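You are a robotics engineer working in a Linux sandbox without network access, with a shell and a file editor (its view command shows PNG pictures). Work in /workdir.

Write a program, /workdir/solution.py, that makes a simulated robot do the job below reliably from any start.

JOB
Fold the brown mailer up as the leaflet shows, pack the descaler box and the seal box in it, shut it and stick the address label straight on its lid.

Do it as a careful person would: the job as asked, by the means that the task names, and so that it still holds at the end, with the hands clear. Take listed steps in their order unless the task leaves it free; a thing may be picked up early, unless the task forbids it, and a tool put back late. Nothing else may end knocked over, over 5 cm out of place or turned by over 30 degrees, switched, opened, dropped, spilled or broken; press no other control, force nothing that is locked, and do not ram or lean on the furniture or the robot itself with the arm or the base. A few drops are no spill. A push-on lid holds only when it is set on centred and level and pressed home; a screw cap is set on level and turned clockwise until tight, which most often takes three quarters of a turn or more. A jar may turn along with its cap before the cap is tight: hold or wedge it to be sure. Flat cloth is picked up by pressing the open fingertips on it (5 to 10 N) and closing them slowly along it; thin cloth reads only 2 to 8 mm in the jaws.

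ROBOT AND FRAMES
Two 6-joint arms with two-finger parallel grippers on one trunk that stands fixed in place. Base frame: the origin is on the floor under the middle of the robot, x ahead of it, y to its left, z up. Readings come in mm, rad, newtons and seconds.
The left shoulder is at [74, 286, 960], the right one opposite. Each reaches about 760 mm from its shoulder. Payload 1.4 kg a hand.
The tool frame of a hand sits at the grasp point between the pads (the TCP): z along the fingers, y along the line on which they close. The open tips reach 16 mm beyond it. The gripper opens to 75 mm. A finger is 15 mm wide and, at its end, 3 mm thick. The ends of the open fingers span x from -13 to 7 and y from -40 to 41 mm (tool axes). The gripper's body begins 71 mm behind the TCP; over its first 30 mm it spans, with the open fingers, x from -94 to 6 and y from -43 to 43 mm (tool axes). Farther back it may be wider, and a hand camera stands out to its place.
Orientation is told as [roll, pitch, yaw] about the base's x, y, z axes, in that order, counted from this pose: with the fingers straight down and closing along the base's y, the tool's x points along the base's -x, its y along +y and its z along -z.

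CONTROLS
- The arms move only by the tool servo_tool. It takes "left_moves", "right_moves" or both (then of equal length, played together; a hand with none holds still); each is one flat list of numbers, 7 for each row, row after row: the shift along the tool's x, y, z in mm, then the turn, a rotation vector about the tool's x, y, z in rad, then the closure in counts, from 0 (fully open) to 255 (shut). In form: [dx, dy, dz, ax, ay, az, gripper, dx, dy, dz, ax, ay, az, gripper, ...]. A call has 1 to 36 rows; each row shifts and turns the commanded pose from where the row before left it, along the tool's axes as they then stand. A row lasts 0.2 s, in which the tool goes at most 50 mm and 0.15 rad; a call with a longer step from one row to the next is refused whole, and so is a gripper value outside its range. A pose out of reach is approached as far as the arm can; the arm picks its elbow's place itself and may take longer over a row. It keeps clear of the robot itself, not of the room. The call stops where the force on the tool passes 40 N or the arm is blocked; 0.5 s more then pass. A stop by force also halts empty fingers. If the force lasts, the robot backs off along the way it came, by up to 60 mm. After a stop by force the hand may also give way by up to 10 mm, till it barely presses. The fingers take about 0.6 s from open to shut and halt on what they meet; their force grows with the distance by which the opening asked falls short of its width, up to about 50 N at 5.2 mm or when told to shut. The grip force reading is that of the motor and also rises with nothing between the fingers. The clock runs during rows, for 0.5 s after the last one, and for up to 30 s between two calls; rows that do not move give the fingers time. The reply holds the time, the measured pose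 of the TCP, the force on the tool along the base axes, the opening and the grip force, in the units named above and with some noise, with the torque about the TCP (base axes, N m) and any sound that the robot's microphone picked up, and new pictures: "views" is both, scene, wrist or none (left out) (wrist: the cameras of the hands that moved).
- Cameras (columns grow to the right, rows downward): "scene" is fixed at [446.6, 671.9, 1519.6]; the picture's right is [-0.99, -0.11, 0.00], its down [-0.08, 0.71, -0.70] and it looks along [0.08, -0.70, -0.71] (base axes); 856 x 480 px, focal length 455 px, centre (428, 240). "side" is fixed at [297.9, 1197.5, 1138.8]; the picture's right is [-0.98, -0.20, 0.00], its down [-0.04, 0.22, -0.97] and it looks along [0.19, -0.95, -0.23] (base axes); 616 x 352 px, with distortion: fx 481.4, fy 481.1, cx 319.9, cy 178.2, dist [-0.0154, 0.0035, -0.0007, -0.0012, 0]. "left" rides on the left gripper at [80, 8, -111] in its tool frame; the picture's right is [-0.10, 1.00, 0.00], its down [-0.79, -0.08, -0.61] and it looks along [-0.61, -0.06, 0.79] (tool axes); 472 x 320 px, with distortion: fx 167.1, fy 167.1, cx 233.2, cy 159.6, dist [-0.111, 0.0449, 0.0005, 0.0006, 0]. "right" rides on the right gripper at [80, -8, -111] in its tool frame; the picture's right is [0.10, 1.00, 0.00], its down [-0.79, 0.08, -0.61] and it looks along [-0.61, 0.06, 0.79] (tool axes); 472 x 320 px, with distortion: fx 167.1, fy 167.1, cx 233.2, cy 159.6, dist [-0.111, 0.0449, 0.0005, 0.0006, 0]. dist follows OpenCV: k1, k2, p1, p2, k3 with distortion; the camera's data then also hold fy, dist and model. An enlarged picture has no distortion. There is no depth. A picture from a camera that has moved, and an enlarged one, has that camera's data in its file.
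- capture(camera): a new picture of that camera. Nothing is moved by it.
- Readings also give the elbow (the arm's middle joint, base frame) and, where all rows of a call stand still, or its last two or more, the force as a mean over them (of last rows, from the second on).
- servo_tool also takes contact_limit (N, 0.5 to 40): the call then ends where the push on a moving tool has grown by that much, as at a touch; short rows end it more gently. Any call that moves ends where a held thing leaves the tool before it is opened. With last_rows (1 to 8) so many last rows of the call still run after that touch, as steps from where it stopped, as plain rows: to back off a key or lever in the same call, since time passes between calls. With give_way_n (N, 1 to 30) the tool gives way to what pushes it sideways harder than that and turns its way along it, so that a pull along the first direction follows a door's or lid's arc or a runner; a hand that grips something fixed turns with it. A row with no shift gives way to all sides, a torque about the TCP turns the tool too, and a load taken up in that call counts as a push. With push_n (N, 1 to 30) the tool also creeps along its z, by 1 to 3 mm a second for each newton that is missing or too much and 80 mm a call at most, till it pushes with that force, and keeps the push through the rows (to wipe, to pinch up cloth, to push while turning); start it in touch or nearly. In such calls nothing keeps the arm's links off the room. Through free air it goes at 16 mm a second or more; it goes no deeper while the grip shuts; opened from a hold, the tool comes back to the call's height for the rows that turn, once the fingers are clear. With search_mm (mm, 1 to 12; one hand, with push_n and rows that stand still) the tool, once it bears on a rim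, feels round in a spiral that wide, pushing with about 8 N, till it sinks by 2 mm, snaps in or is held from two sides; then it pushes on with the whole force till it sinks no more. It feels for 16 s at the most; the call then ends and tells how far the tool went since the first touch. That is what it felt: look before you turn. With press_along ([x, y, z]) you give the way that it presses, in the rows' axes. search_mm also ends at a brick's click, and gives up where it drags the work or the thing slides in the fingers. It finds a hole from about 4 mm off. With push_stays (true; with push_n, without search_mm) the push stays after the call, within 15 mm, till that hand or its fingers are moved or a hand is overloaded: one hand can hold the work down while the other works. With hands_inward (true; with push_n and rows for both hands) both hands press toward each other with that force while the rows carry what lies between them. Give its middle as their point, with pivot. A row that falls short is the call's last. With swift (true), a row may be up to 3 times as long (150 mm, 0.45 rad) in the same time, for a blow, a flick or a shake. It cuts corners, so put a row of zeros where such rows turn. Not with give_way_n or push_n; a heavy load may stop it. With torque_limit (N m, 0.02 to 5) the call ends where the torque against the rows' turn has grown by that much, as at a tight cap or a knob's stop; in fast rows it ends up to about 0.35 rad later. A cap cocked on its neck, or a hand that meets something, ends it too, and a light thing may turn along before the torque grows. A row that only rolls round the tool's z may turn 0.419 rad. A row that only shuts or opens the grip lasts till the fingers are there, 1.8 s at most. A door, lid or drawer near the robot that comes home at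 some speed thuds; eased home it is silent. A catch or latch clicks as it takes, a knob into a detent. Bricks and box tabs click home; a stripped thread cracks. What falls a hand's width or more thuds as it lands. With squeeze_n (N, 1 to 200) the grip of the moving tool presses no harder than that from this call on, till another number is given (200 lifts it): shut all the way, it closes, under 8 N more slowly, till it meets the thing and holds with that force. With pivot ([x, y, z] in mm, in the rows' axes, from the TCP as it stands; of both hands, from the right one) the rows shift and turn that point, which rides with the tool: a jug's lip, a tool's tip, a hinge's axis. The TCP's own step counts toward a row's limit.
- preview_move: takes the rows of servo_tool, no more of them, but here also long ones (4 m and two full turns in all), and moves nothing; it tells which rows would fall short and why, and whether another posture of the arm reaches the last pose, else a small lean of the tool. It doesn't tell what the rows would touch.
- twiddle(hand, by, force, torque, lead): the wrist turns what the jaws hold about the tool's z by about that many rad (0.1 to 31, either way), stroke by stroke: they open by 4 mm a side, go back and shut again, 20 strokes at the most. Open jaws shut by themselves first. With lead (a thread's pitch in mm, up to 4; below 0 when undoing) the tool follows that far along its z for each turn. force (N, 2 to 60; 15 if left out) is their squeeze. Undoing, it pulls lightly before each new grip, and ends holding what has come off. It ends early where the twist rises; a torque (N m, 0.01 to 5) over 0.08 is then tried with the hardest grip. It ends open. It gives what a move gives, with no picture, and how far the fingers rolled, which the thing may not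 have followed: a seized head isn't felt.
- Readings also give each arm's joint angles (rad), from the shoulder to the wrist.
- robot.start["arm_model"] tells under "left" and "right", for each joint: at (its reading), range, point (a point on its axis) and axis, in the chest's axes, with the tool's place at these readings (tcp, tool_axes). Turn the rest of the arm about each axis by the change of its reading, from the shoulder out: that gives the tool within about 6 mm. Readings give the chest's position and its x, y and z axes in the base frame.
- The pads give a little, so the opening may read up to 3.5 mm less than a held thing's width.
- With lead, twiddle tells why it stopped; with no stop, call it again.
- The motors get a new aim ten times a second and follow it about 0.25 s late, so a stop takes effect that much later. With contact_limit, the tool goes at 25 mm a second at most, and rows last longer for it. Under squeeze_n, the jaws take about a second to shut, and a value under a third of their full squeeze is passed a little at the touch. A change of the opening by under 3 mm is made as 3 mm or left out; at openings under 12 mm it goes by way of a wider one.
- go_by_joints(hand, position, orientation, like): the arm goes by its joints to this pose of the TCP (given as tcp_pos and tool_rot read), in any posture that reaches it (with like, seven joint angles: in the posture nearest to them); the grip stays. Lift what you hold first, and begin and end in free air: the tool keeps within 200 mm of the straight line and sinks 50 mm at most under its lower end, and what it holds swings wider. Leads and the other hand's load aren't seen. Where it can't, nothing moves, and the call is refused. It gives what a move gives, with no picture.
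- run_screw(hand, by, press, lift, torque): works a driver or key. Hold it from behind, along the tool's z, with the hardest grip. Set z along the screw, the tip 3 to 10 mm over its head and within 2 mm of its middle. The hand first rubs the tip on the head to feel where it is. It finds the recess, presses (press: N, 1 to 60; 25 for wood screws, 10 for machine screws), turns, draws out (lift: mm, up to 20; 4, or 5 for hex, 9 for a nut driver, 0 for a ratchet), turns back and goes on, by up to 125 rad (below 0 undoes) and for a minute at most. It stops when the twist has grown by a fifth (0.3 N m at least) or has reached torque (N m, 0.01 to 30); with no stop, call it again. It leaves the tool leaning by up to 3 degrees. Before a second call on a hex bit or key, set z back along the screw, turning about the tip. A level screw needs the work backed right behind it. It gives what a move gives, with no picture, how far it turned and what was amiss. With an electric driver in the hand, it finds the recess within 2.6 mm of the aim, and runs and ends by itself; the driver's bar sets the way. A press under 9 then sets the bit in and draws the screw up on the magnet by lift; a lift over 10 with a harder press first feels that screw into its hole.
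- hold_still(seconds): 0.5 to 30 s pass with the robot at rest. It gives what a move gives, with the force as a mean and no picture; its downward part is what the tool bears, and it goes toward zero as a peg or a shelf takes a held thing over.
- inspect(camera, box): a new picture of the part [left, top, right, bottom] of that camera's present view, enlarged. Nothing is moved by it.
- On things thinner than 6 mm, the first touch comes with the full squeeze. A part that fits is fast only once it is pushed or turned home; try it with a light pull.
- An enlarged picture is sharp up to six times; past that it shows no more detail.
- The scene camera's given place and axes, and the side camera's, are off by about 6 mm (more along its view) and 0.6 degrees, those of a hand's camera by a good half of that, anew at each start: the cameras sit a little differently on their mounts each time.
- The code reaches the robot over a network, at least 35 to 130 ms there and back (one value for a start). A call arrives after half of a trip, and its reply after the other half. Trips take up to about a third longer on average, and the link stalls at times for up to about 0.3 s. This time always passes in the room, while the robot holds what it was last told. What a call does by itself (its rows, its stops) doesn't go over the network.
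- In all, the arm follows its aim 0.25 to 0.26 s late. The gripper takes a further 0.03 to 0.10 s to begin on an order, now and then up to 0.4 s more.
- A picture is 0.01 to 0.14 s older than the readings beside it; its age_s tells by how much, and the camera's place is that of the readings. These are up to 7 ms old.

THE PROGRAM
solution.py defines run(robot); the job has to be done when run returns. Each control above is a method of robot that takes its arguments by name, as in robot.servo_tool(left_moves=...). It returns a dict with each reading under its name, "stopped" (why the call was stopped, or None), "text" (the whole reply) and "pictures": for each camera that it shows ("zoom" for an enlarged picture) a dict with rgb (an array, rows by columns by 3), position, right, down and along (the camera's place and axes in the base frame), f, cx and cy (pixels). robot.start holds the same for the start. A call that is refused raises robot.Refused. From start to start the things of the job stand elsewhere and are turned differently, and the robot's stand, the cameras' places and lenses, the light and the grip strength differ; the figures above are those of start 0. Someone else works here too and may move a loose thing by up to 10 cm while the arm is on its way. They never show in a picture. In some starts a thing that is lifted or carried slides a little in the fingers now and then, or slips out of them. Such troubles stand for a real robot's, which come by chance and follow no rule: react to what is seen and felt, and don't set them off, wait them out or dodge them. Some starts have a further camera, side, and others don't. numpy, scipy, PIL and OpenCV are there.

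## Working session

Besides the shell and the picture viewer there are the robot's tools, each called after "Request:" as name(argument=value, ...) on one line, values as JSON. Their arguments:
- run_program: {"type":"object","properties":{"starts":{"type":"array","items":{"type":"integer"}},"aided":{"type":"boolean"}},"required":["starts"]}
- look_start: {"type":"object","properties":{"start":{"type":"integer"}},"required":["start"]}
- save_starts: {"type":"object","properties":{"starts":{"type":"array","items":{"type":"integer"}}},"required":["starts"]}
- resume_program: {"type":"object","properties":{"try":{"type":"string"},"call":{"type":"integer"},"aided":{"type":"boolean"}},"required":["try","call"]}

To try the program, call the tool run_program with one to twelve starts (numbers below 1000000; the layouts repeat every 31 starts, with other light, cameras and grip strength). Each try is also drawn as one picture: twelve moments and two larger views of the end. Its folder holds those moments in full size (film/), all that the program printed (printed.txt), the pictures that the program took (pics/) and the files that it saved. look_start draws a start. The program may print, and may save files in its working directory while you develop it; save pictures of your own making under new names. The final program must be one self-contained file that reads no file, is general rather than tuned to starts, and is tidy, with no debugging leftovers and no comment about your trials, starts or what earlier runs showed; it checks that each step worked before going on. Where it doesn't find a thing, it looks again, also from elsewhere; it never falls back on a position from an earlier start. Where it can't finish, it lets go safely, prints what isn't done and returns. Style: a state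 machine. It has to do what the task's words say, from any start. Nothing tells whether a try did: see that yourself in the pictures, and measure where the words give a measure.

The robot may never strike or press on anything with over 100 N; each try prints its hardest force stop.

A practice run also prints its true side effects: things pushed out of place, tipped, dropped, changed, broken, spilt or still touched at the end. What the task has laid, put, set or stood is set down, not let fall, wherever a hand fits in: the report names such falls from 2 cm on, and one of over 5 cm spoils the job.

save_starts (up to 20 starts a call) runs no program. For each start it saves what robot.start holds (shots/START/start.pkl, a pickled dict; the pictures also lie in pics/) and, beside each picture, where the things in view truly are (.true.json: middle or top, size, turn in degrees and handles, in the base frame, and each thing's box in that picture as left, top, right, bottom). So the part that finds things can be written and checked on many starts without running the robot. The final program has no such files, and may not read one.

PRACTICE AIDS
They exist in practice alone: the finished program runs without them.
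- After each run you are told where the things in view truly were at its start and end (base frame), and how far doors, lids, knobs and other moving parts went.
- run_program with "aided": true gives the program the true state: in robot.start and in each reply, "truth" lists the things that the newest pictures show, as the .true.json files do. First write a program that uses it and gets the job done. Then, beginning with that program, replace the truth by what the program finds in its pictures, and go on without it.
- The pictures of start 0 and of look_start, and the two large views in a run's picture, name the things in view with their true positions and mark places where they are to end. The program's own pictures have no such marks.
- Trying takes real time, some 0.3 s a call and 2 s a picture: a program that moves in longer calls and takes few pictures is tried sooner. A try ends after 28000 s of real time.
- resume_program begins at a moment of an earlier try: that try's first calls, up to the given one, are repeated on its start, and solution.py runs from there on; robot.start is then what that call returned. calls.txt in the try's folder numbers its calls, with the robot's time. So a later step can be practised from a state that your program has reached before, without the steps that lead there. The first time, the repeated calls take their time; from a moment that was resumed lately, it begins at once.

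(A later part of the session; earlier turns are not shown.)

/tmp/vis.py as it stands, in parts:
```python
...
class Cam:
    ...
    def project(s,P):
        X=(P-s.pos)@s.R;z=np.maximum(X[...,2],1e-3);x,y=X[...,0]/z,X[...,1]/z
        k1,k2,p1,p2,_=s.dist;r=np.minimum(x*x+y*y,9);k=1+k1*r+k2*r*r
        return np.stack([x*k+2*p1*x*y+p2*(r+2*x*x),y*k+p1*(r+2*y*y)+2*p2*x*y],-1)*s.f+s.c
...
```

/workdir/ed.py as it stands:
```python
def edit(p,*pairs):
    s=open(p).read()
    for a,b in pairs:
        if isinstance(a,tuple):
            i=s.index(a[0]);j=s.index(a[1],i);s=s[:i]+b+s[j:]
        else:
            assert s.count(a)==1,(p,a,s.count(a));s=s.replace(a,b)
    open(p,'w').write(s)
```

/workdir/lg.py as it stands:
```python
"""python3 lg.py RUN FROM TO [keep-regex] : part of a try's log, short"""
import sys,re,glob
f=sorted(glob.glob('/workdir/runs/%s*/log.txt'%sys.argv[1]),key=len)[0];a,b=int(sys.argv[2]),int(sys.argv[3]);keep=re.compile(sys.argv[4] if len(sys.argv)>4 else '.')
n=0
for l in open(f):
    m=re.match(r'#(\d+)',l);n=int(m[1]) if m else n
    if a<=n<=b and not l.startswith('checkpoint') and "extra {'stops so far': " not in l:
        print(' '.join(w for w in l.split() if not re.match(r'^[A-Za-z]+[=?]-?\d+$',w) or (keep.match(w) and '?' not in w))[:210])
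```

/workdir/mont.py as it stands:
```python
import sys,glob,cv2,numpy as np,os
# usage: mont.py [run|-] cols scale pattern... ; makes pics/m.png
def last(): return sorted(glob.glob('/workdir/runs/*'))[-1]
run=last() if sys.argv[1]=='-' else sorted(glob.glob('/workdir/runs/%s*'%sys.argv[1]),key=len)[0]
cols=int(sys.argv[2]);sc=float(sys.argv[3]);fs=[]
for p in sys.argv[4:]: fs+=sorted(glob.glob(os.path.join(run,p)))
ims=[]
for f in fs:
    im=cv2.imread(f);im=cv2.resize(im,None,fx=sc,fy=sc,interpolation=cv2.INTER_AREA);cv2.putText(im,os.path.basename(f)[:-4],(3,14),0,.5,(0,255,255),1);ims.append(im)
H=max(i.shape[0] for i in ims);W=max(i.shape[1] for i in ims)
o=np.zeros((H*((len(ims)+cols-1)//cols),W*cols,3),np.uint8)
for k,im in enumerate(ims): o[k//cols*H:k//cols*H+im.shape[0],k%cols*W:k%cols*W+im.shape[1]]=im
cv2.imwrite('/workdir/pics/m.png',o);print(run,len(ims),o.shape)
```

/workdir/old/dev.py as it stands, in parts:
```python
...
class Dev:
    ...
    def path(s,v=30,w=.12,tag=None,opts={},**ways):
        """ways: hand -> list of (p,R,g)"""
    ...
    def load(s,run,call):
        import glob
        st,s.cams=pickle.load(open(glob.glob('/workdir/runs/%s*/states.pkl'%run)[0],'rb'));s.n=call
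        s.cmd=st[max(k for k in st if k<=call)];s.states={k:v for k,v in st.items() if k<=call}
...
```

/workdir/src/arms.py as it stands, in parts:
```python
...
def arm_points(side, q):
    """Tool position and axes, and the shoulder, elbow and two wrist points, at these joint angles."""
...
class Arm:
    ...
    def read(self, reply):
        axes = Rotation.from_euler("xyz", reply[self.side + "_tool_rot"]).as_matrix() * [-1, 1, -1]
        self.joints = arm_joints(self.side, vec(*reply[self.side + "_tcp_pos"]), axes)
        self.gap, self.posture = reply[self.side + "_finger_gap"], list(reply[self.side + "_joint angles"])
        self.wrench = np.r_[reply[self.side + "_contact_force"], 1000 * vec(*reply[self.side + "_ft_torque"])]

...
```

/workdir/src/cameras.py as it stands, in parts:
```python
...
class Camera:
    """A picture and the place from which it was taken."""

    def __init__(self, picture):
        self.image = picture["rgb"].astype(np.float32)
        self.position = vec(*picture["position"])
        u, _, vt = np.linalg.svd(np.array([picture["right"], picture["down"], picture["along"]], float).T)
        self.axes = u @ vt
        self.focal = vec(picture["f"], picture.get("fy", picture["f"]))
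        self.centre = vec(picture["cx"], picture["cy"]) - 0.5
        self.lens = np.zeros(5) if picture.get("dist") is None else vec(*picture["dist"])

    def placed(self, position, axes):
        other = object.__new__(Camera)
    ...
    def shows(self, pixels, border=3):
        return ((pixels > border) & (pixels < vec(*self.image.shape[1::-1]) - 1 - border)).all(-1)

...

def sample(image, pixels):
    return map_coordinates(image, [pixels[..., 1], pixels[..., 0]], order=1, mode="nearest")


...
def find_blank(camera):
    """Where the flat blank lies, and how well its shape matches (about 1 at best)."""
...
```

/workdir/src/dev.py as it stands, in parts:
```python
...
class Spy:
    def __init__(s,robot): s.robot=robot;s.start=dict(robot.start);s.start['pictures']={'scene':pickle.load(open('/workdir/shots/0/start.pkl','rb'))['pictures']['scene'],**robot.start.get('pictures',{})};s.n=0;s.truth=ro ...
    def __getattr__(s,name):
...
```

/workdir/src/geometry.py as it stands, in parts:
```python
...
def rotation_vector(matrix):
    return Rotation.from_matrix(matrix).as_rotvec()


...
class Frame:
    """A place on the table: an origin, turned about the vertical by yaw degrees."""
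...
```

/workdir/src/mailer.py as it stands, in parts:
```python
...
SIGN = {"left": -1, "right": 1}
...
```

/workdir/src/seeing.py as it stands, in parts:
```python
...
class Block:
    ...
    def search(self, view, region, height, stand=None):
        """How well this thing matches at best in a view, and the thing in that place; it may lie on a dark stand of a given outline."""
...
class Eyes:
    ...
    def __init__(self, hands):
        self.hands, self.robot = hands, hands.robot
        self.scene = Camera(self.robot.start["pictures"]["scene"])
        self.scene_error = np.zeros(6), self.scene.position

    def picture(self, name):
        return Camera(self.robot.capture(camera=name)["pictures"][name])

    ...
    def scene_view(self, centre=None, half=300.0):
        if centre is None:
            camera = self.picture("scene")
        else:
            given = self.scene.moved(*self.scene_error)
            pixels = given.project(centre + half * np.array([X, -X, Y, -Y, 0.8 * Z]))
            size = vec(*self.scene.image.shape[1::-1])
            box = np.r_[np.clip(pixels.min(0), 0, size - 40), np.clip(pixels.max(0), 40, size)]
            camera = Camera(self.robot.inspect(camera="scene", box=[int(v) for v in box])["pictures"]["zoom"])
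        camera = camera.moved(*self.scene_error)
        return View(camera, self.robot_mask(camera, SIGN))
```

```bash
cd /workdir && ls shots | wc -l && cat > /tmp/wb.py <<'EOF'
import sys,glob,pickle,json;sys.path.insert(0,'/workdir/src')
from dev import *
TP=json.load(open('/workdir/truepose.json'))
np.set_printoptions(precision=2)
tiles=[]
for n in sorted(int(os.path.basename(d)) for d in glob.glob('/workdir/shots/*')):
    st=pickle.load(open(f'/workdir/shots/{n}/start.pkl','rb'));x,y,a=TP[n%31];pl=Frame(x,y,np.degrees(a))
    o='%3d'%n
    for name in('left','right'):
        im=st['pictures'][name]['rgb'].astype(float);H,W=im.shape[:2]
        g=im[int(H*.74):int(H*.97),int(W*.44):int(W*.56)].reshape(-1,3).mean(0)
        o+=' %s grip %3.0f r%.2f b%.2f'%(name[0],g[1],g[0]/g[1],g[2]/g[1])
    c=Camera(st['pictures']['scene']);P=c.project(pl(np.mgrid[-80:81:10,-100:280:10,3:4].reshape(3,-1).T))
    card=np.median([sample(c.image[...,k],P) for k in range(3)],axis=1)
    P=c.project(np.mgrid[340:640:20,-400:600:20,740:741].reshape(3,-1).T);P=P[c.shows(P)];t=np.array([sample(c.image[...,k],P) for k in range(3)]).T
    t=t[(t[:,0]-t[:,2]<.25*t[:,1])&(t[:,1]>70)&(t[:,1]<220)];t=np.median(t,0)
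    o+=' | card %3.0f r%.2f b%.2f table %3.0f r%.2f b%.2f'%(card[1],card[0]/card[1],card[2]/card[1],t[1],t[0]/t[1],t[2]/t[1])
    print(o)
    if n>=62: tiles.append(np.hstack([cv2.resize(st['pictures'][k]['rgb'][...,::-1],(128 if k!='scene' else 140,86),interpolation=cv2.INTER_AREA) for k in('scene','left','right')]))
cv2.imwrite('/workdir/pics/m.png',np.vstack([np.hstack(tiles[i:i+4]) for i in range(0,20,4)]))
EOF
python3 /tmp/wb.py
```

```text
60
  0 l grip  45 r1.10 b0.95 r grip  44 r1.09 b0.91 | card 122 r1.20 b0.72 table 123 r0.94 b0.97
  1 l grip  38 r1.03 b0.98 r grip  23 r1.03 b0.95 | card 101 r1.20 b0.74 table  99 r0.93 b0.98
  2 l grip  41 r1.07 b0.91 r grip  42 r0.99 b0.97 | card 114 r1.26 b0.70 table 112 r0.96 b0.96
  3 l grip  41 r1.03 b1.00 r grip  46 r1.03 b0.98 | card 123 r1.19 b0.77 table 125 r0.92 b1.03
  4 l grip  47 r1.08 b0.89 r grip  39 r1.04 b0.89 | card 128 r1.24 b0.70 table 134 r0.97 b0.94
  5 l grip  55 r1.03 b0.98 r grip  37 r1.03 b0.97 | card 141 r1.15 b0.76 table 160 r0.91 b1.03
  6 l grip  45 r0.99 b1.01 r grip  47 r1.06 b0.93 | card 128 r1.21 b0.73 table 139 r0.93 b0.99
  7 l grip  47 r1.07 b0.97 r grip  46 r1.03 b1.00 | card 136 r1.17 b0.75 table 158 r0.92 b1.01
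  8 l grip  49 r1.02 b0.99 r grip  56 r1.05 b1.00 | card 140 r1.21 b0.75 table 130 r0.95 b1.00
  9 l grip  40 r1.01 b0.94 r grip  52 r1.00 b0.94 | card 115 r1.26 b0.69 table 110 r0.98 b0.92
 10 l grip  31 r1.05 b0.88 r grip  40 r1.04 b0.91 | card 109 r1.23 b0.69 table 120 r0.95 b0.94
 11 l grip  35 r1.00 b0.96 r grip  32 r0.95 b1.01 | card 101 r1.19 b0.73 table 112 r0.92 b0.98
 12 l grip  36 r1.01 b0.98 r grip  44 r1.02 b0.95 | card 113 r1.19 b0.73 table 114 r0.92 b0.98
 13 l grip  37 r1.03 b0.95 r grip  36 r1.01 b0.97 | card 101 r1.21 b0.72 table 113 r0.93 b0.97
 14 l grip  45 r1.02 b0.96 r grip  36 r0.97 b0.98 | card 110 r1.21 b0.72 table 110 r0.93 b0.97
 15 l grip  56 r1.04 b0.98 r grip  62 r1.07 b0.97 | card 144 r1.20 b0.74 table 151 r0.95 b0.99
 16 l grip  48 r0.98 b0.99 r grip  44 r1.06 b0.95 | card 112 r1.22 b0.74 table 122 r0.93 b0.99
 17 l grip  45 r0.91 b1.05 r grip  48 r1.01 b1.01 | card 110 r1.18 b0.76 table 119 r0.92 b1.03
 18 l grip  42 r1.02 b0.95 r grip  48 r1.12 b0.92 | card 124 r1.24 b0.72 table 131 r0.97 b0.97
 19 l grip  48 r1.06 b0.92 r grip  52 r1.02 b0.95 | card 118 r1.30 b0.69 table 121 r1.01 b0.94
 20 l grip  37 r0.95 b0.95 r grip  37 r0.97 b0.97 | card 104 r1.15 b0.75 table 108 r0.89 b1.00
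 21 l grip  55 r1.00 b0.97 r grip  48 r0.98 b1.01 | card 170 r1.20 b0.74 table 154 r0.96 b0.97
 22 l grip  43 r1.07 b0.91 r grip  40 r1.10 b0.90 | card 148 r1.30 b0.65 table 145 r1.03 b0.88
 23 l grip  31 r1.03 b0.97 r grip  56 r1.00 b0.98 | card 105 r1.17 b0.76 table 121 r0.90 b1.02
 24 l grip  40 r1.05 b0.95 r grip  48 r1.04 b0.97 | card 120 r1.23 b0.72 table 127 r0.95 b0.98
 25 l grip  53 r1.07 b0.96 r grip  51 r0.99 b1.01 | card 133 r1.25 b0.72 table 145 r0.98 b0.97
 26 l grip  43 r0.98 b0.96 r grip  46 r1.02 b0.96 | card 153 r1.16 b0.73 table 138 r0.91 b0.97
 27 l grip  39 r1.01 b0.92 r grip  39 r1.24 b0.82 | card  95 r1.30 b0.67 table 102 r1.00 b0.91
 28 l grip  57 r1.04 b0.98 r grip  50 r1.02 b1.00 | card 141 r1.22 b0.76 table 139 r0.97 b1.01
 29 l grip  62 r1.04 b0.93 r grip  47 r1.07 b0.92 | card 137 r1.21 b0.72 table 141 r0.95 b0.97
 30 l grip  53 r1.00 b0.90 r grip  41 r1.06 b0.87 | card 124 r1.26 b0.67 table 129 r0.99 b0.90
 31 l grip  29 r0.99 b1.04 r grip  36 r0.97 b1.04 | card 112 r1.23 b0.77 table 114 r0.95 b1.03
 32 l grip  61 r0.77 b1.10 r grip  58 r1.07 b0.92 | card 118 r1.21 b0.71 table 124 r0.94 b0.96
 33 l grip  44 r1.08 b0.92 r grip  37 r1.11 b0.88 | card 132 r1.29 b0.68 table 130 r1.01 b0.92
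 34 l grip  51 r1.02 b1.00 r grip  38 r1.01 b0.99 | card 124 r1.17 b0.78 table 117 r0.91 b1.03
 35 l grip  49 r1.05 b0.89 r grip  41 r1.08 b0.90 | card 128 r1.16 b0.69 table 134 r0.91 b0.93
 36 l grip  41 r1.02 b0.95 r grip  38 r1.04 b0.93 | card 158 r1.29 b0.70 table 173 r1.00 b0.93
 37 l grip  39 r1.00 b0.95 r grip  34 r1.02 b0.93 | card 104 r1.27 b0.69 table 111 r0.98 b0.94
 38 l grip  36 r1.10 b0.90 r grip  29 r1.02 b0.98 | card 104 r1.21 b0.75 table 121 r0.93 b1.00
 39 l grip  45 r1.08 b0.94 r grip  40 r1.06 b0.94 | card 114 r1.23 b0.73 table 110 r0.95 b0.99
 62 l grip  41 r1.09 b0.91 r grip  27 r1.01 b0.98 | card 114 r1.21 b0.72 table 126 r0.93 b0.98
 63 l grip  40 r0.95 b1.00 r grip  50 r0.92 b1.04 | card 122 r1.18 b0.72 table 126 r0.92 b0.97
 64 l grip  41 r1.01 b1.01 r grip  45 r0.96 b0.98 | card 118 r1.22 b0.72 table 120 r0.94 b0.97
 65 l grip  54 r1.03 b0.94 r grip  56 r0.93 b1.00 | card 129 r1.15 b0.75 table 127 r0.89 b1.00
 66 l grip  30 r0.97 b0.96 r grip  33 r1.02 b0.94 | card  92 r1.22 b0.72 table  87 r0.93 b0.98
 67 l grip  38 r1.02 b0.96 r grip  42 r0.93 b1.02 | card 137 r1.17 b0.72 table 149 r0.94 b0.97
 68 l grip  36 r1.08 b0.90 r grip  46 r1.04 b0.91 | card 129 r1.23 b0.69 table 139 r0.96 b0.94
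 69 l grip  52 r1.06 b0.96 r grip  35 r1.02 b1.00 | card 122 r1.17 b0.76 table 143 r0.92 b1.02
 70 l grip  31 r1.04 b1.00 r grip  47 r1.32 b0.86 | card 140 r1.20 b0.73 table 131 r0.95 b0.98
 71 l grip  34 r1.01 b0.89 r grip  36 r1.06 b0.89 | card 116 r1.25 b0.67 table 118 r0.97 b0.91
 72 l grip  38 r1.05 b0.90 r grip  46 r0.99 b0.97 | card 122 r1.22 b0.73 table 126 r0.95 b0.98
 73 l grip  39 r1.01 b0.99 r grip  50 r0.90 b1.04 | card 102 r1.19 b0.73 table 102 r0.91 b1.00
 74 l grip  53 r0.95 b1.03 r grip  50 r1.04 b0.93 | card 134 r1.23 b0.71 table 130 r0.96 b0.96
 75 l grip  35 r0.99 b0.99 r grip  42 r1.00 b0.98 | card 122 r1.17 b0.74 table 149 r0.92 b0.98
 76 l grip  37 r1.05 b0.93 r grip  32 r1.03 b0.95 | card 102 r1.26 b0.71 table 108 r0.98 b0.95
 77 l grip  57 r0.99 b1.02 r grip  66 r1.03 b0.99 | card 136 r1.12 b0.77 table 145 r0.89 b1.03
 78 l grip  41 r1.01 b1.01 r grip  32 r1.09 b0.93 | card  82 r1.22 b0.73 table 102 r0.94 b0.98
 79 l grip  48 r1.02 b0.93 r grip  39 r1.01 b0.94 | card 115 r1.16 b0.73 table 125 r0.90 b0.98
 80 l grip  33 r0.95 b0.98 r grip  41 r0.98 b0.93 | card 126 r1.20 b0.72 table 123 r0.93 b0.98
 81 l grip  39 r0.96 b0.94 r grip  35 r1.03 b0.91 | card 111 r1.23 b0.69 table 113 r0.94 b0.93
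```

View /workdir/pics/m.png

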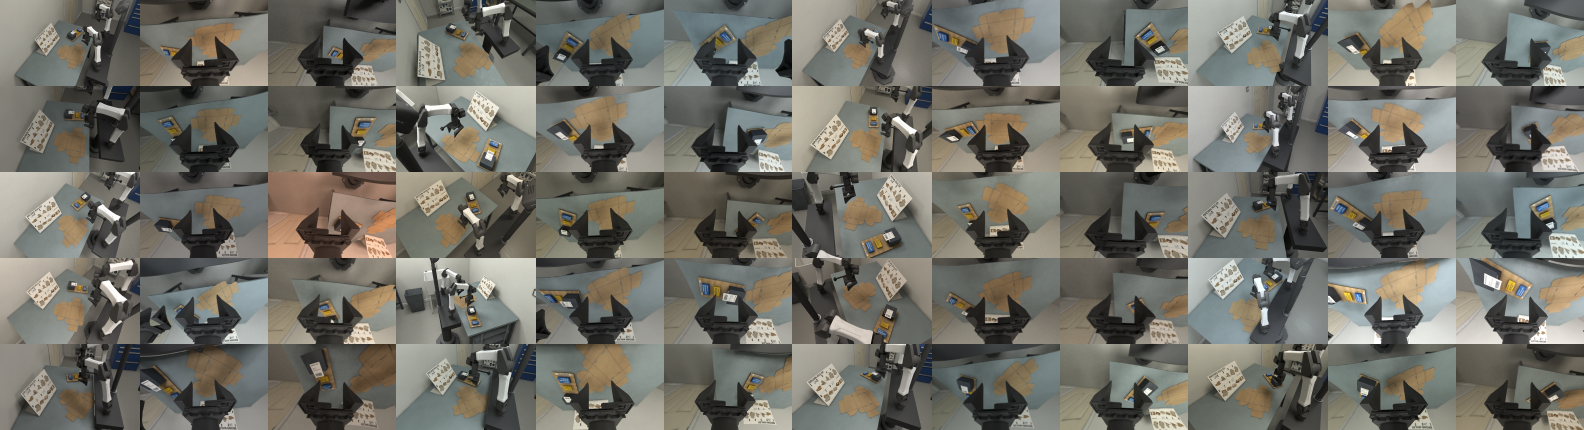

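```bash
cd /workdir && cat > /tmp/wb2.py <<'EOF'
import glob,cv2,numpy as np,sys,re
for run in sys.argv[1:]:
    o=[]
    for f in sorted(glob.glob(f'/workdir/runs/{run}/ov_*_t0.png')) if 0 else sorted(glob.glob(f'/workdir/runs/{run}/ov_*_v2.png'))[:40]:
        im=cv2.imread(f)[...,::-1].astype(float);H,W=im.shape[:2]
        p=im[int(H*.8):int(H*.97),int(W*.45):int(W*.55)].reshape(-1,3);p=p[p[:,0]<200];g=p.mean(0)
        o.append('%.0f:%.2f/%.2f'%(g[1],g[0]/g[1],g[2]/g[1]))
    print(run,' '.join(o))
EOF
python3 /tmp/wb2.py 110_start70 110_start63 110_start67 110_start68
```

```text
110_start70 27:1.37/0.79 29:1.36/0.79 33:1.38/0.81 29:1.39/0.81 42:1.32/0.86 43:1.31/0.86 45:1.31/0.86
110_start63 22:0.90/0.99 25:0.90/1.00 27:0.93/1.01 34:0.90/1.04 36:0.91/1.05 39:0.91/1.05 41:0.91/1.04 31:0.90/1.04 21:0.89/1.02 22:0.89/1.03 24:0.89/1.03 22:0.89/1.03 26:0.89/1.03 22:0.88/1.03 25:0.88/1.03 33:0.92/0.99 29:0.92/0.98 25:0.91/0.98
110_start67 30:0.96/0.97 31:0.96/0.98 43:0.98/0.98 45:0.95/1.02 44:0.95/1.02 50:0.95/1.02 48:0.95/1.03 40:0.95/1.02 25:0.95/1.00 30:0.94/1.01 33:0.94/1.02 27:0.94/1.01 30:0.94/1.01 26:0.94/1.00 32:0.94/1.01 33:0.94/0.99 33:0.94/0.99 26:0.95/0.97
110_start68 26:1.06/0.86 26:1.06/0.86 28:1.08/0.87 31:1.05/0.90 35:1.05/0.90 36:1.05/0.91 37:1.05/0.91 27:1.05/0.89 18:1.05/0.87 19:1.05/0.87 22:1.05/0.88 22:1.05/0.88 19:1.05/0.87 22:1.05/0.87 25:1.05/0.88 30:1.03/0.91 31:1.03/0.91 18:1.07/0.83
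```

```bash
cd /workdir && python3 - <<'EOF'
from ed import edit
edit('src/cameras.py',
('''    """A picture and the place from which it was taken."""

    def __init__(self, picture):
        self.image = picture["rgb"].astype(np.float32)
''','''    """A picture, with its colours multiplied by gains, and the place from which it was taken."""

    def __init__(self, picture, gains=np.ones(3)):
        self.image = np.minimum(picture["rgb"] * gains, 255 * gains.min()).astype(np.float32)
'''),
('''def sample(image, pixels):''','''def colour_gains(name, picture):
    """The gains that take the cast out of a camera's colours: a hand's camera goes by its grey wrist, the scene camera by the table."""
    camera = Camera(picture)
    height, width = camera.image.shape[:2]
    if name in SIGN:
        colours, true = camera.image[int(0.8 * height):int(0.97 * height), int(0.45 * width):int(0.55 * width)], vec(1.02, 1, 0.96)
    else:
        pixels = camera.project(np.mgrid[340:640:10, -400:600:10, TABLE:TABLE + 1].reshape(3, -1).T)
        columns, rows = np.int32(pixels[camera.shows(pixels)]).T
        colours = sorted((colour for colour in cv2.blur(camera.image, (5, 5))[rows, columns] if colour.min() > 50), key=lambda c: c[0] / c[2])
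        colours, true = np.array(colours[len(colours) // 10:len(colours) * 4 // 10]), vec(0.94, 1, 0.98)
    mean = colours.reshape(-1, 3).mean(0)
    return true * mean[1] / mean


def sample(image, pixels):'''))
edit('src/seeing.py',
('''        self.scene = Camera(self.robot.start["pictures"]["scene"])
''','''        self.gains = {name: colour_gains(name, self.robot.start["pictures"][name]) for name in ("scene", *SIGN)}
        self.scene = Camera(self.robot.start["pictures"]["scene"], self.gains["scene"])
'''),
('''Camera(self.robot.capture(camera=name)["pictures"][name])''','''Camera(self.robot.capture(camera=name)["pictures"][name], self.gains[name])'''),
('''box=[int(v) for v in box])["pictures"]["zoom"])''','''box=[int(v) for v in box])["pictures"]["zoom"], self.gains["scene"])'''))
edit('src/dev.py',("""s.start['pictures']={'scene':pickle.load(open('/workdir/shots/0/start.pkl','rb'))['pictures']['scene'],""","""s.start['pictures']={**pickle.load(open('/workdir/shots/12/start.pkl','rb'))['pictures'],"""))
EOF
cat > /tmp/wb3.py <<'EOF'
import sys,glob,pickle,json;sys.path.insert(0,'/workdir/src')
from dev import *
TP=json.load(open('/workdir/truepose.json'))
R=[];tiles=[];S=[]
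for n in sorted(int(os.path.basename(d)) for d in glob.glob('/workdir/shots/*')):
    st=pickle.load(open(f'/workdir/shots/{n}/start.pkl','rb'));x,y,a=TP[n%31];pl=Frame(x,y,np.degrees(a))
    cams={k:Camera(st['pictures'][k],colour_gains(k,st['pictures'][k])) for k in('scene','left','right')}
    c=cams['scene'];P=c.project(pl(np.mgrid[-80:81:10,-100:280:10,3:4].reshape(3,-1).T))
    card=np.median([sample(c.image[...,k],P) for k in range(3)],axis=1);R.append(card/card[1])
    p,s=find_blank(c);S.append((round(s,2),round(np.linalg.norm(p.origin-pl.origin)),n))
    if n in(27,32,70,22,17,63,19,77):
        tiles.append(np.hstack([cv2.resize(np.uint8(im),(128,86),interpolation=cv2.INTER_AREA) for k in cams for im in (cams[k].image[...,::-1],np.dstack([cams[k].card()*255]*3))]))
R=np.array(R);print(R.mean(0)*100,R.std(0)*100,R.min(0)*100,R.max(0)*100);print(sorted(S)[:6],sorted(S,key=lambda s:-s[1])[:4])
cv2.imwrite('/workdir/pics/m.png',np.vstack([np.hstack(tiles[i:i+2]) for i in range(0,8,2)]))
EOF
python3 /tmp/wb3.py; grep -h 'seen q0\.[0-4]' runs/105*/log.txt runs/110_start6*/log.txt | cut -c1-170
```

```text
[120.8 100.   72.9] [1.9 0.  0.4] [114.4 100.   71.8] [123.5 100.   74.3]
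[(0.6, 23, 75), (0.63, 26, 26), (0.64, 22, 1), (0.8, 10, 13), (0.8, 26, 77), (0.82, 23, 4)] [(0.91, 33, 33), (0.92, 30, 37), (0.92, 28, 69), (0.89, 27, 78)]
#173   seen q0.44 [412.2 234.2] 9.6 flap=-5~3 lid=1~2 back=10~1 | 397,242,741 y8 LID=10
#766   seen q0.38 [378.8 152.9] -89.9 lid=-9~1 flap=2~2 | 370,160,742 y-89 B=89 F=89 lbe=89 lfe=89 LI=93 lw=89 LO=89 LT=86 LID?-9 rbe?89 rfe=89 RI?90 rw=92 RO?89 RT?88 TF
#189   seen q0.44 [404.2 287.6] 6.9 front=32~1 back=90~1 lid=-4~2 | 398,287,748 y7 t6 B=96 lbe?-44 lfe=1 LID=-4 rbe?-44 RO=1 TF=1
#212   seen q0.42 [406.5 278. ] 9.5 front=42~2 | 398,287,741 y7 B=96 F=48 lbe=-44 lfe=1 LID=-4 rbe=-44 TF?1
#680   seen q0.38 [381.  157.1] -89.9 lid=-9~1 flap=5~2 | 379,156,742 y-89 B=90 F=89 lbe=89 lfe=89 LI=97 lw=89 LO=89 LT=81 LID?-8 rbe?89 rfe=89 RI?89 rw=90 RO?89 RT?89 TF
#630   seen q0.32 [417.5 162.4] -56.4 lid=-16~0 | 441,173,741 y-55 B=89 F=89 lbe?89 lfe?89 LI?94 LO?89 LT=85 LID=-7 rbe=89 rfe=89 RI=95 RO=89 RT=83
#713   seen q0.49 [380.5 155.6] -90.5 lid=-11~1 flap=5~2 | 377,157,742 y-90 B=89 F=89 lbe=89 lfe=89 LI=92 lw=91 LO=89 LT=87 LID?-10 rbe?89 rfe=89 RI?100 rw=90 RO?89 RT?79
```

View /workdir/pics/m.png

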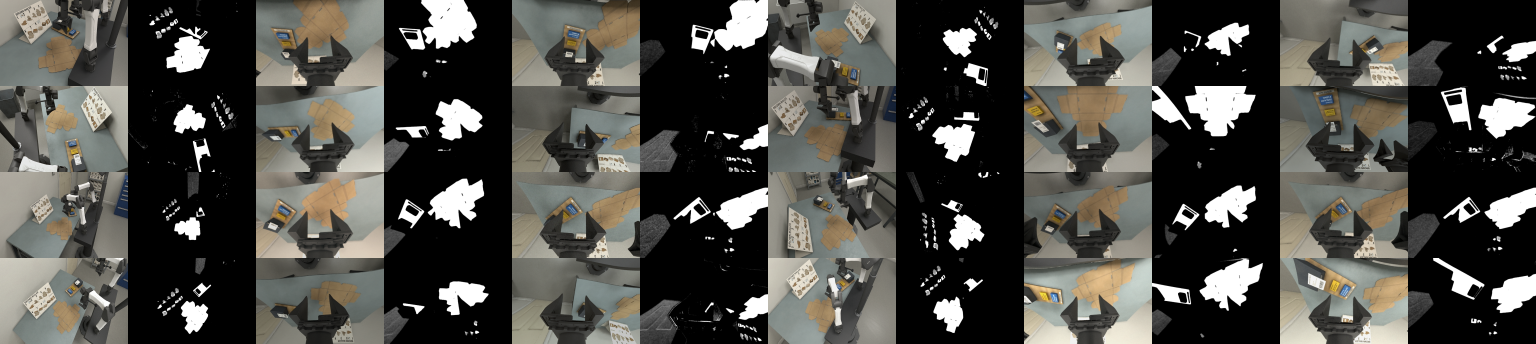

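```bash
cd /workdir && grep -E 'extra|TROUBLE|swing' runs/110_start6*/log.txt runs/105*/log.txt | sed 's/runs\///; s/\/log.txt: */ /; s/; the commanded pose is now the measured one//' | grep -v heard | cut -c1-170; grep -l '#630   seen q0.32' runs/1*/log.txt
```

```text
110_start62 #364 extra {'stopped in row 3 (right hand)': 'the held thing left the tool'}
110_start62 #369 extra {'stopped in row 2 (right hand)': 'the held thing left the tool'}
110_start62 #374 extra {'stopped in row 2 (right hand)': 'the held thing left the tool'}
110_start62 #486 extra {'stopped in row 2 (left hand)': 'the held thing left the tool'}
110_start62 #487 extra {'stopped (left hand)': 'the held thing left the tool'}
110_start63 #342 extra {'stopped in row 3 (right hand)': 'the held thing left the tool'}
110_start63 #450 extra {'stopped in row 2 (left hand)': 'the held thing left the tool'}
110_start65 #193 extra {'stopped in row 5 (right hand)': 'the arm was blocked (hand on something outside)'}
110_start65 #198 extra {'stopped in row 5 (right hand)': 'the arm was blocked (hand on something outside)'}
110_start65 #213 TROUBLE the front wall was not lifted []
110_start65 #367 extra {'stopped in row 3 (right hand)': 'the held thing left the tool'}
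110_start65 #373 extra {'stopped in row 2 (right hand)': 'the held thing left the tool'}
110_start65 #381 extra {'stopped in row 3 (right hand)': 'the held thing left the tool'}
110_start65 #382 extra {'stopped (right hand)': 'the held thing left the tool'}
110_start65 #383 extra {'stopped (right hand)': 'the held thing left the tool'}
110_start65 #387 extra {'stopped in row 1 (right hand)': 'the held thing left the tool'}
110_start65 #388 extra {'stopped (right hand)': 'the held thing left the tool'}
110_start65 #488 extra {'stopped in row 2 (left hand)': 'the held thing left the tool'}
110_start65 #494 extra {'stopped in row 2 (left hand)': 'the held thing left the tool'}
110_start67 #165 extra {'stopped in row 5 (right hand)': 'the arm was blocked (hand on something outside)'}
110_start67 #169 extra {'stopped in row 3 (right hand)': 'the arm was blocked (hand on something outside)'}
110_start67 #374 extra {'stopped in row 2 (right hand)': 'the held thing left the tool'}
110_start67 #380 extra {'stopped in row 2 (right hand)': 'the held thing left the tool'}
110_start67 #499 extra {'stopped in row 2 (left hand)': 'the held thing left the tool'}
110_start67 #504 extra {'stopped in row 1 (left hand)': 'the held thing left the tool'}
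110_start68 #377 extra {'stopped in row 2 (right hand)': 'the held thing left the tool'}
110_start68 #480 extra {'stopped in row 2 (left hand)': 'the held thing left the tool'}
105_start13 #377 extra {'stopped in row 2 (right hand)': 'the held thing left the tool'}
105_start13 #785 extra {'stopped in row 5 (left hand)': 'the held thing left the tool'}
105_start15 #363 extra {'stopped in row 2 (right hand)': 'the held thing left the tool'}
105_start15 #368 extra {'stopped in row 2 (right hand)': 'the held thing left the tool'}
105_start15 #376 extra {'stopped in row 7 (right hand)': 'the held thing left the tool'}
105_start16 #338 extra {'stopped in row 2 (right hand)': 'the held thing left the tool'}
105_start2 #357 extra {'stopped in row 2 (right hand)': 'the held thing left the tool'}
105_start2 #369 extra {'right hand out of reach, approached as far as the arm can': 'row 1 (row 1: the arm would meet the other arm; short by 3.0 mm and 0.017 rad)'}
105_start2 #371 extra {'right hand out of reach, approached as far as the arm can': 'row 2 (row 2: the arm would meet the other arm; short by 6.0 mm and 0.017 rad)'}
105_start2 #760 extra {'stopped in row 5 (left hand)': 'the held thing left the tool'}
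105_start21 #128 extra {'stopped in row 1 (right hand)': 'the arm was blocked (hand on something outside)'}
105_start21 #132 extra {'stopped in row 3 (right hand)': 'the arm was blocked (hand on something outside)'}
105_start21 #145 TROUBLE the lid was not lifted off the table ['87, in raising_back']
105_start21 #391 extra {'stopped in row 3 (right hand)': 'the held thing left the tool'}
105_start21 #495 extra {'stopped in row 2 (left hand)': 'the held thing left the tool'}
105_start21 #510 extra {'stopped in row 2 (left hand)': 'the held thing left the tool'}
105_start21 #602 extra {'stopped in row 6 (right hand)': 'the held thing left the tool'}
105_start21 #605 TROUBLE a move was cut short: stopped in row 6 (right hand): the held thing left the tool ['169, in packing', '169, in <genexpr>', '216, in fetch', '174,
105_start30 #340 extra {'stopped in row 2 (right hand)': 'the held thing left the tool'}
105_start30 #445 extra {'stopped in row 2 (left hand)': 'the held thing left the tool'}
105_start30 #450 extra {'stopped in row 2 (left hand)': 'the held thing left the tool'}
105_start30 #458 extra {'stopped in row 7 (left hand)': 'the held thing left the tool'}
runs/110_start65/log.txt
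```

```bash
cd /workdir && python3 lg.py 110_start65 175 262 'xxx' | cut -c1-150
```

```text
#175 under |r e-1,2,1 F-0,2,-2 o9 | 402,290,768 y8 t10
#181 seen q0.66 [393.9 292.1] 7.8 front=18~1 back=86~1 lid=-5~2 | 407,297,747 y8 t5
#186 pinned |l e-1,-2,-2 F0,0,-19 o42 |r e-2,3,1 F-0,2,-1 o9 | 407,297,741 y8
#187 lift 14 20 4.4 |r e2,2,-6 F-1,1,3 o34 | 407,297,741 y8
#188 lift 19 24 4.6 |r e2,1,-5 F-1,1,3 o35 | 407,297,741 y8
#189 lift 29 29 4.4 |r e1,1,-0 F-0,1,2 o33 | 407,297,741 y8
#190 lift 38 39 4.3 |r e1,0,-1 F-1,1,3 o35 | 407,297,741 y8
#191 lift 45 48 4.4 |r e0,-0,-2 F-2,0,3 o36 | 407,297,741 y8
#192 lift 52 55 4.5 |r e-1,-1,-2 F-1,1,3 o37 | 407,298,741 y8
#193 extra {'stopped in row 5 (right hand)': 'the arm was blocked (hand on something outside); the commanded pose is now the measured one'}
#197 lift 53 62 5.1 |r e-5,-3,-8 F0,3,2 o40 | 405,299,741 y7
#198 extra {'stopped in row 5 (right hand)': 'the arm was blocked (hand on something outside); the commanded pose is now the measured one'}
#202 lift 55 65 5.6 |r e-8,-2,-9 F0,2,2 o41 | 403,302,741 y5
#203 lift 61 68 5.7 |r e-8,1,-6 F0,1,3 o37 | 403,302,741 y5
#204 lift 65 71 6.1 |r e-8,-2,-8 F0,2,3 o39 | 403,302,741 y5
#205 lift 70 75 6.3 |r e-8,-1,-6 F1,2,3 o39 | 403,302,741 y5
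#206 lift 73 80 6.7 |r e-8,-3,-7 F1,4,2 o40 | 403,302,741 y5
#207 lift 79 83 6.9 |r e-7,-2,-6 F2,4,2 o39 | 403,302,741 y5
#208 lift 86 89 7.0 |r e-7,-1,-4 F2,5,1 o34 | 403,302,741 y5
#209 lift 90 96 7.3 |r e3,-3,-4 F1,4,0 o26 | 403,302,741 y5
#213 seen q0.77 [390.1 297.6] 5.1 front=32~1 | 403,302,741 y5
Trouble in raising front: the front wall was not lifted
#213 TROUBLE the front wall was not lifted []
#213 trouble |l e-4,3,-2 F0,0,-19 o41 |r e-1,1,-6 F-1,-2,1 o6 | 403,302,741 y5
#223 seen q0.86 [391.5 313.5] 9.9 | 404,318,742 y10
#228 seen q0.90 [391.6 313.4] 9.9 front=43~2 back=79~1 lid=-7~1 | 404,318,742 y10
#230 seen q0.89 [391.6 313.4] 9.9 front=43~2 back=79~1 lid=-7~1 | 404,318,742 y10
#231 MARK raising_front t390 | 404,318,742 y10
#239 pinned |l e2,2,-1 F-0,-0,-15 o36 |r e2,-0,-2 F-0,0,2 o3 | 404,318,741 y10
#243 again |r e0,1,-1 F-0,-1,1 o3 | 404,318,741 y10
#244 push 70 |r e1,-5,-9 F0,2,1 o20 | 404,318,741 y10
#245 push 90 |r e-1,-3,-8 F1,5,-0 o29 | 404,318,741 y10
#246 push 110 |r e-1,-8,-11 F1,7,-2 o31 | 404,318,741 y10
#247 push 128 |r e-4,-3,-6 F0,6,-3 o22 | 403,320,741 y9
#248 push 138 |r e-5,-4,-4 F1,8,-5 o31 | 403,320,741 y9
#254 seen q0.86 [390.9 316. ] 8.8 front=72~1 back=80~1 lid=-8~1 | 403,320,741 y9
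#254 MARK raising_front t426 | 403,320,741 y9
#255 MARK folding_right_ears t432 | 403,320,741 y9
```

```bash
cd /workdir && cat > /tmp/blk.py <<'EOF'
import sys,glob,pickle,re;sys.path.insert(0,'/workdir/src')
from dev import *
np.set_printoptions(precision=3)
for d in sorted(glob.glob('/workdir/runs/105*')+glob.glob('/workdir/runs/110*')):
    log=open(d+'/log.txt').read();W={(n,h):(a,j,w) for n,h,a,j,w in pickle.load(open(d+'/wrench.pkl','rb'))}
    n0=int(re.search(r'#(\d+) MARK raising_back',log)[1]);n1=int(re.search(r'#(\d+) on edge',log)[1])
    pos=re.search(r'MARK raising_back t\d+ \| (\S+)',log)[1]
    b=[int(x) for x in re.findall(r'#(\d+) extra .*blocked',log) if n0<int(x)<n1]
    n=(b[0]-1) if b else n1
    a,j,w=W[n,'right'];print(d[-11:],pos,b,'lag',a-j,'q',j[:4],'o%.0f'%np.linalg.norm(arm_points('right',a)[0]-arm_points('right',j)[0]),w[:3])
EOF
python3 /tmp/blk.py; sed -n '/^17[2-9] \|^18[0-3] /p' runs/110_start70/calls.txt | cut -c1-160
```

```text
105_start13 397,244,742 [] lag [ 0.003  0.084  0.047  0.123 -0.008 -0.019] q [0.972 1.209 0.961 0.304] o100 [-0.1 -0.4 10. ]
105_start15 385,239,741 [] lag [ 0.003  0.093  0.05   0.127 -0.009 -0.019] q [0.991 1.152 1.077 0.246] o107 [-0.4 -0.8 12.8]
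105_start16 401,234,741 [] lag [ 0.003  0.087  0.054  0.114 -0.012 -0.016] q [0.949 1.211 0.961 0.309] o102 [-0.6 -1.8 13. ]
/105_start2 388,234,741 [] lag [ 0.003  0.091  0.032  0.14  -0.001 -0.016] q [1.01  1.158 1.059 0.239] o101 [-0.5 -0.7 11.4]
105_start21 396,249,741 [128, 132] lag [-0.001  0.069  0.063  0.112 -0.022 -0.022] q [0.971 1.234 0.913 0.325] o97 [-3.4 -3.1 10.3]
105_start30 402,242,741 [] lag [ 0.004  0.087  0.056  0.123 -0.009 -0.018] q [0.988 1.207 0.96  0.27 ] o107 [-0.3 -1.  11.6]
110_start62 400,242,741 [] lag [ 0.001  0.096  0.036  0.155 -0.009 -0.023] q [0.989 1.165 1.05  0.192] o110 [-0.2 -0.1 11.2]
110_start63 411,240,742 [] lag [ 0.002  0.073  0.06   0.118 -0.004 -0.019] q [0.971 1.215 0.942 0.301] o99 [-0.2 -1.2 10.8]
110_start65 412,242,741 [] lag [ 0.005  0.084  0.052  0.147 -0.014 -0.022] q [0.992 1.174 1.023 0.176] o110 [ 0.3 -0.1 10.8]
110_start67 405,236,741 [165, 169] lag [ 0.001  0.024  0.008  0.013 -0.005 -0.002] q [0.947 1.207 0.966 0.295] o22 [1.3 1.4 2.6]
110_start68 403,241,741 [] lag [ 0.002  0.1    0.027  0.15  -0.011 -0.017] q [0.974 1.204 0.984 0.247] o107 [-0.5  0.  11.9]
110_start70 406,244,741 [175, 179] lag [-0.002  0.077  0.038  0.14  -0.023 -0.024] q [0.978 1.19  1.003 0.226] o97 [-1.  -1.4 10.6]
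172 273.2 s servo_tool
173 274.8 s servo_tool
174 276.5 s servo_tool
175 277.8 s servo_tool
176 278.6 s go_by_joints
177 279.3 s go_by_joints
178 280.3 s servo_tool
179 281.9 s servo_tool
180 282.7 s go_by_joints
181 283.4 s go_by_joints
182 284.2 s servo_tool
183 286.0 s servo_tool
```

```bash
cd /workdir && cat > /tmp/blk2.py <<'EOF'
import sys,glob,pickle,re;sys.path.insert(0,'/workdir/src')
from dev import *
np.set_printoptions(precision=3)
A=[]
for d in sorted(glob.glob('/workdir/runs/09*')+glob.glob('/workdir/runs/1*')):
    if not os.path.exists(d+'/wrench.pkl'): continue
    last={}
    for n,h,a,j,w in pickle.load(open(d+'/wrench.pkl','rb')):
        if h in last and np.allclose(last[h],a): continue
        last[h]=a
        (p,R,_),(p1,R1,_)=arm_points(h,a),arm_points(h,j)
        A.append((np.linalg.norm(p-p1),np.linalg.norm(rotation_vector(R.T@R1)),abs(a-j).max(),np.linalg.norm(w[:3]),d[-11:],n,h))
for k in range(3):
    print('by',k)
    for a in sorted(A,key=lambda a:-a[k])[:7]: print('  o%.0f rot%.3f lag%.3f F%.1f'%a[:4],*a[4:])
print('light')
for lim in(4,6,8,9,10,11):
    for a in sorted([a for a in A if a[3]<lim],key=lambda a:-a[0])[:2]: print(lim,'  o%.0f rot%.3f lag%.3f F%.1f'%a[:4],*a[4:])
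EOF
python3 /tmp/blk2.py
```

```text
by 0
  o136 rot0.347 lag0.145 F17.7 /092_start3 783 right
  o132 rot0.345 lag0.147 F19.4 /092_start0 883 right
  o129 rot0.350 lag0.158 F16.6 /092_start0 934 right
  o129 rot0.334 lag0.135 F19.0 /092_start7 459 right
  o128 rot0.321 lag0.127 F16.7 /092_start3 781 right
  o126 rot0.281 lag0.122 F20.9 /092_start0 985 right
  o126 rot0.329 lag0.138 F16.9 /092_start3 731 right
by 1
  o118 rot0.417 lag0.224 F20.5 104_start14 374 right
  o118 rot0.409 lag0.212 F18.6 104_start14 459 right
  o116 rot0.395 lag0.194 F19.6 104_start14 373 right
  o108 rot0.361 lag0.160 F17.3 104_start14 418 right
  o129 rot0.350 lag0.158 F16.6 /092_start0 934 right
  o136 rot0.347 lag0.145 F17.7 /092_start3 783 right
  o132 rot0.345 lag0.147 F19.4 /092_start0 883 right
by 2
  o53 rot0.095 lag0.244 F2.7 /092_start0 944 right
  o118 rot0.417 lag0.224 F20.5 104_start14 374 right
  o118 rot0.409 lag0.212 F18.6 104_start14 459 right
  o61 rot0.124 lag0.206 F20.0 /105_start2 153 left
  o6 rot0.038 lag0.194 F3.8 /092_start0 975 right
  o116 rot0.395 lag0.194 F19.6 104_start14 373 right
  o71 rot0.078 lag0.186 F31.5 /094_start0 262 left
light
4   o53 rot0.095 lag0.244 F2.7 /092_start0 944 right
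4   o52 rot0.155 lag0.099 F3.6 095_start27 223 right
6   o99 rot0.281 lag0.169 F5.8 /092_start3 303 right
6   o95 rot0.258 lag0.154 F5.8 /092_start3 592 right
8   o100 rot0.281 lag0.166 F7.9 /092_start3 358 right
8   o100 rot0.275 lag0.162 F7.5 /092_start0 340 right
9   o100 rot0.281 lag0.166 F7.9 /092_start3 358 right
9   o100 rot0.275 lag0.162 F7.5 /092_start0 340 right
10   o102 rot0.270 lag0.142 F10.0 110_start65 125 right
10   o100 rot0.255 lag0.119 F9.9 105_start13 162 right
11   o104 rot0.269 lag0.134 F10.6 110_start70 216 right
11   o103 rot0.266 lag0.133 F10.1 /095_start3 136 right
```

```bash
cd /workdir && cat > seenstat.py <<'EOF'
import glob,re,sys,numpy as np
for d in sorted(sum((glob.glob('/workdir/runs/%s*'%r) for r in sys.argv[1:]),[])):
    rows=[];state=''
    for l in open(d+'/log.txt'):
        m=re.search(r'MARK (\w+)',l);state=m[1] if m else state
        m=re.search(r'#(\d+) +seen q(\S+) \[ *(\S+) +(\S+) *\] (\S+) (.*)\| (\d+),(-?\d+),\d+ y(-?\d+)',l)
        if m: rows.append((int(m[1]),state,float(m[2]),float(m[3])-int(m[7]),float(m[4])-int(m[8]),float(m[5])-int(m[9]),m[6]))
    E=np.array([r[3:6] for r in rows]);med=np.median(E,0)
    print(d[14:],'n',len(rows),'offset',med.round(),'spread',np.median(abs(E-med),0).round(1))
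    for r,e in zip(rows,E-med):
        if np.hypot(*e[:2])>7 or abs(e[2])>3 or r[2]<.45: print('    #%d %s q%.2f'%r[:3],e.round(),r[6])
EOF
python3 seenstat.py 105 110_start6
```

```text
105_start13 n 31 offset [12. -2. -0.] spread [0.6 0.4 0.3]
    #173 raising_back q0.44 [ 3. -6.  2.] flap=-5~3 lid=1~2 back=10~1 
105_start15 n 31 offset [ 0. -0.  0.] spread [0.3 0.3 0.2]
105_start16 n 33 offset [0. 4. 0.] spread [0.5 0.5 0.3]
105_start2 n 51 offset [4. 5. 0.] spread [0.4 0.3 0.2]
105_start21 n 37 offset [11. -5. -1.] spread [0.5 0.5 0.2]
    #253 raising_front q0.52 [  7. -10.   3.] front=35~2 
    #766 folding_flap q0.38 [-2. -2. -0.] lid=-9~1 flap=2~2 
105_start30 n 31 offset [ 5.  0. -0.] spread [0.6 0.3 0.3]
    #189 raising_front q0.44 [1. 0. 0.] front=32~1 back=90~1 lid=-4~2 
    #212 raising_front q0.42 [ 4. -9.  3.] front=42~2 
    #680 folding_flap q0.38 [-3.  1. -1.] lid=-9~1 flap=5~2 
110_start62 n 31 offset [ 2. -5. -0.] spread [0.8 0.3 0.2]
110_start63 n 31 offset [-8.  3.  0.] spread [0.3 0.4 0.2]
110_start65 n 33 offset [-13.  -5.  -0.] spread [0.4 0.6 0.3]
    #630 packing q0.32 [-10.  -6.  -1.] lid=-16~0 
110_start67 n 32 offset [1. 4. 0.] spread [0.4 0.3 0.2]
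110_start68 n 31 offset [ 4. -2. -0.] spread [0.6 0.5 0.4]
```

```bash
cd /workdir && python3 mont.py 110_start65 3 0.55 'ov_0630_*' && cp pics/m.png pics/a.png && python3 mont.py 105_start30 3 0.55 'ov_0212_*' 'ov_0680_*' && python3 -c "
import cv2,numpy as np
a,b=cv2.imread('/workdir/pics/a.png'),cv2.imread('/workdir/pics/m.png');W=max(a.shape[1],b.shape[1])
cv2.imwrite('/workdir/pics/m.png',np.vstack([np.pad(x,((0,0),(0,W-x.shape[1]),(0,0))) for x in(a,b)]))"
```

```text
/workdir/runs/110_start65 2 (352, 1557, 3)
/workdir/runs/105_start30 6 (704, 1557, 3)
```

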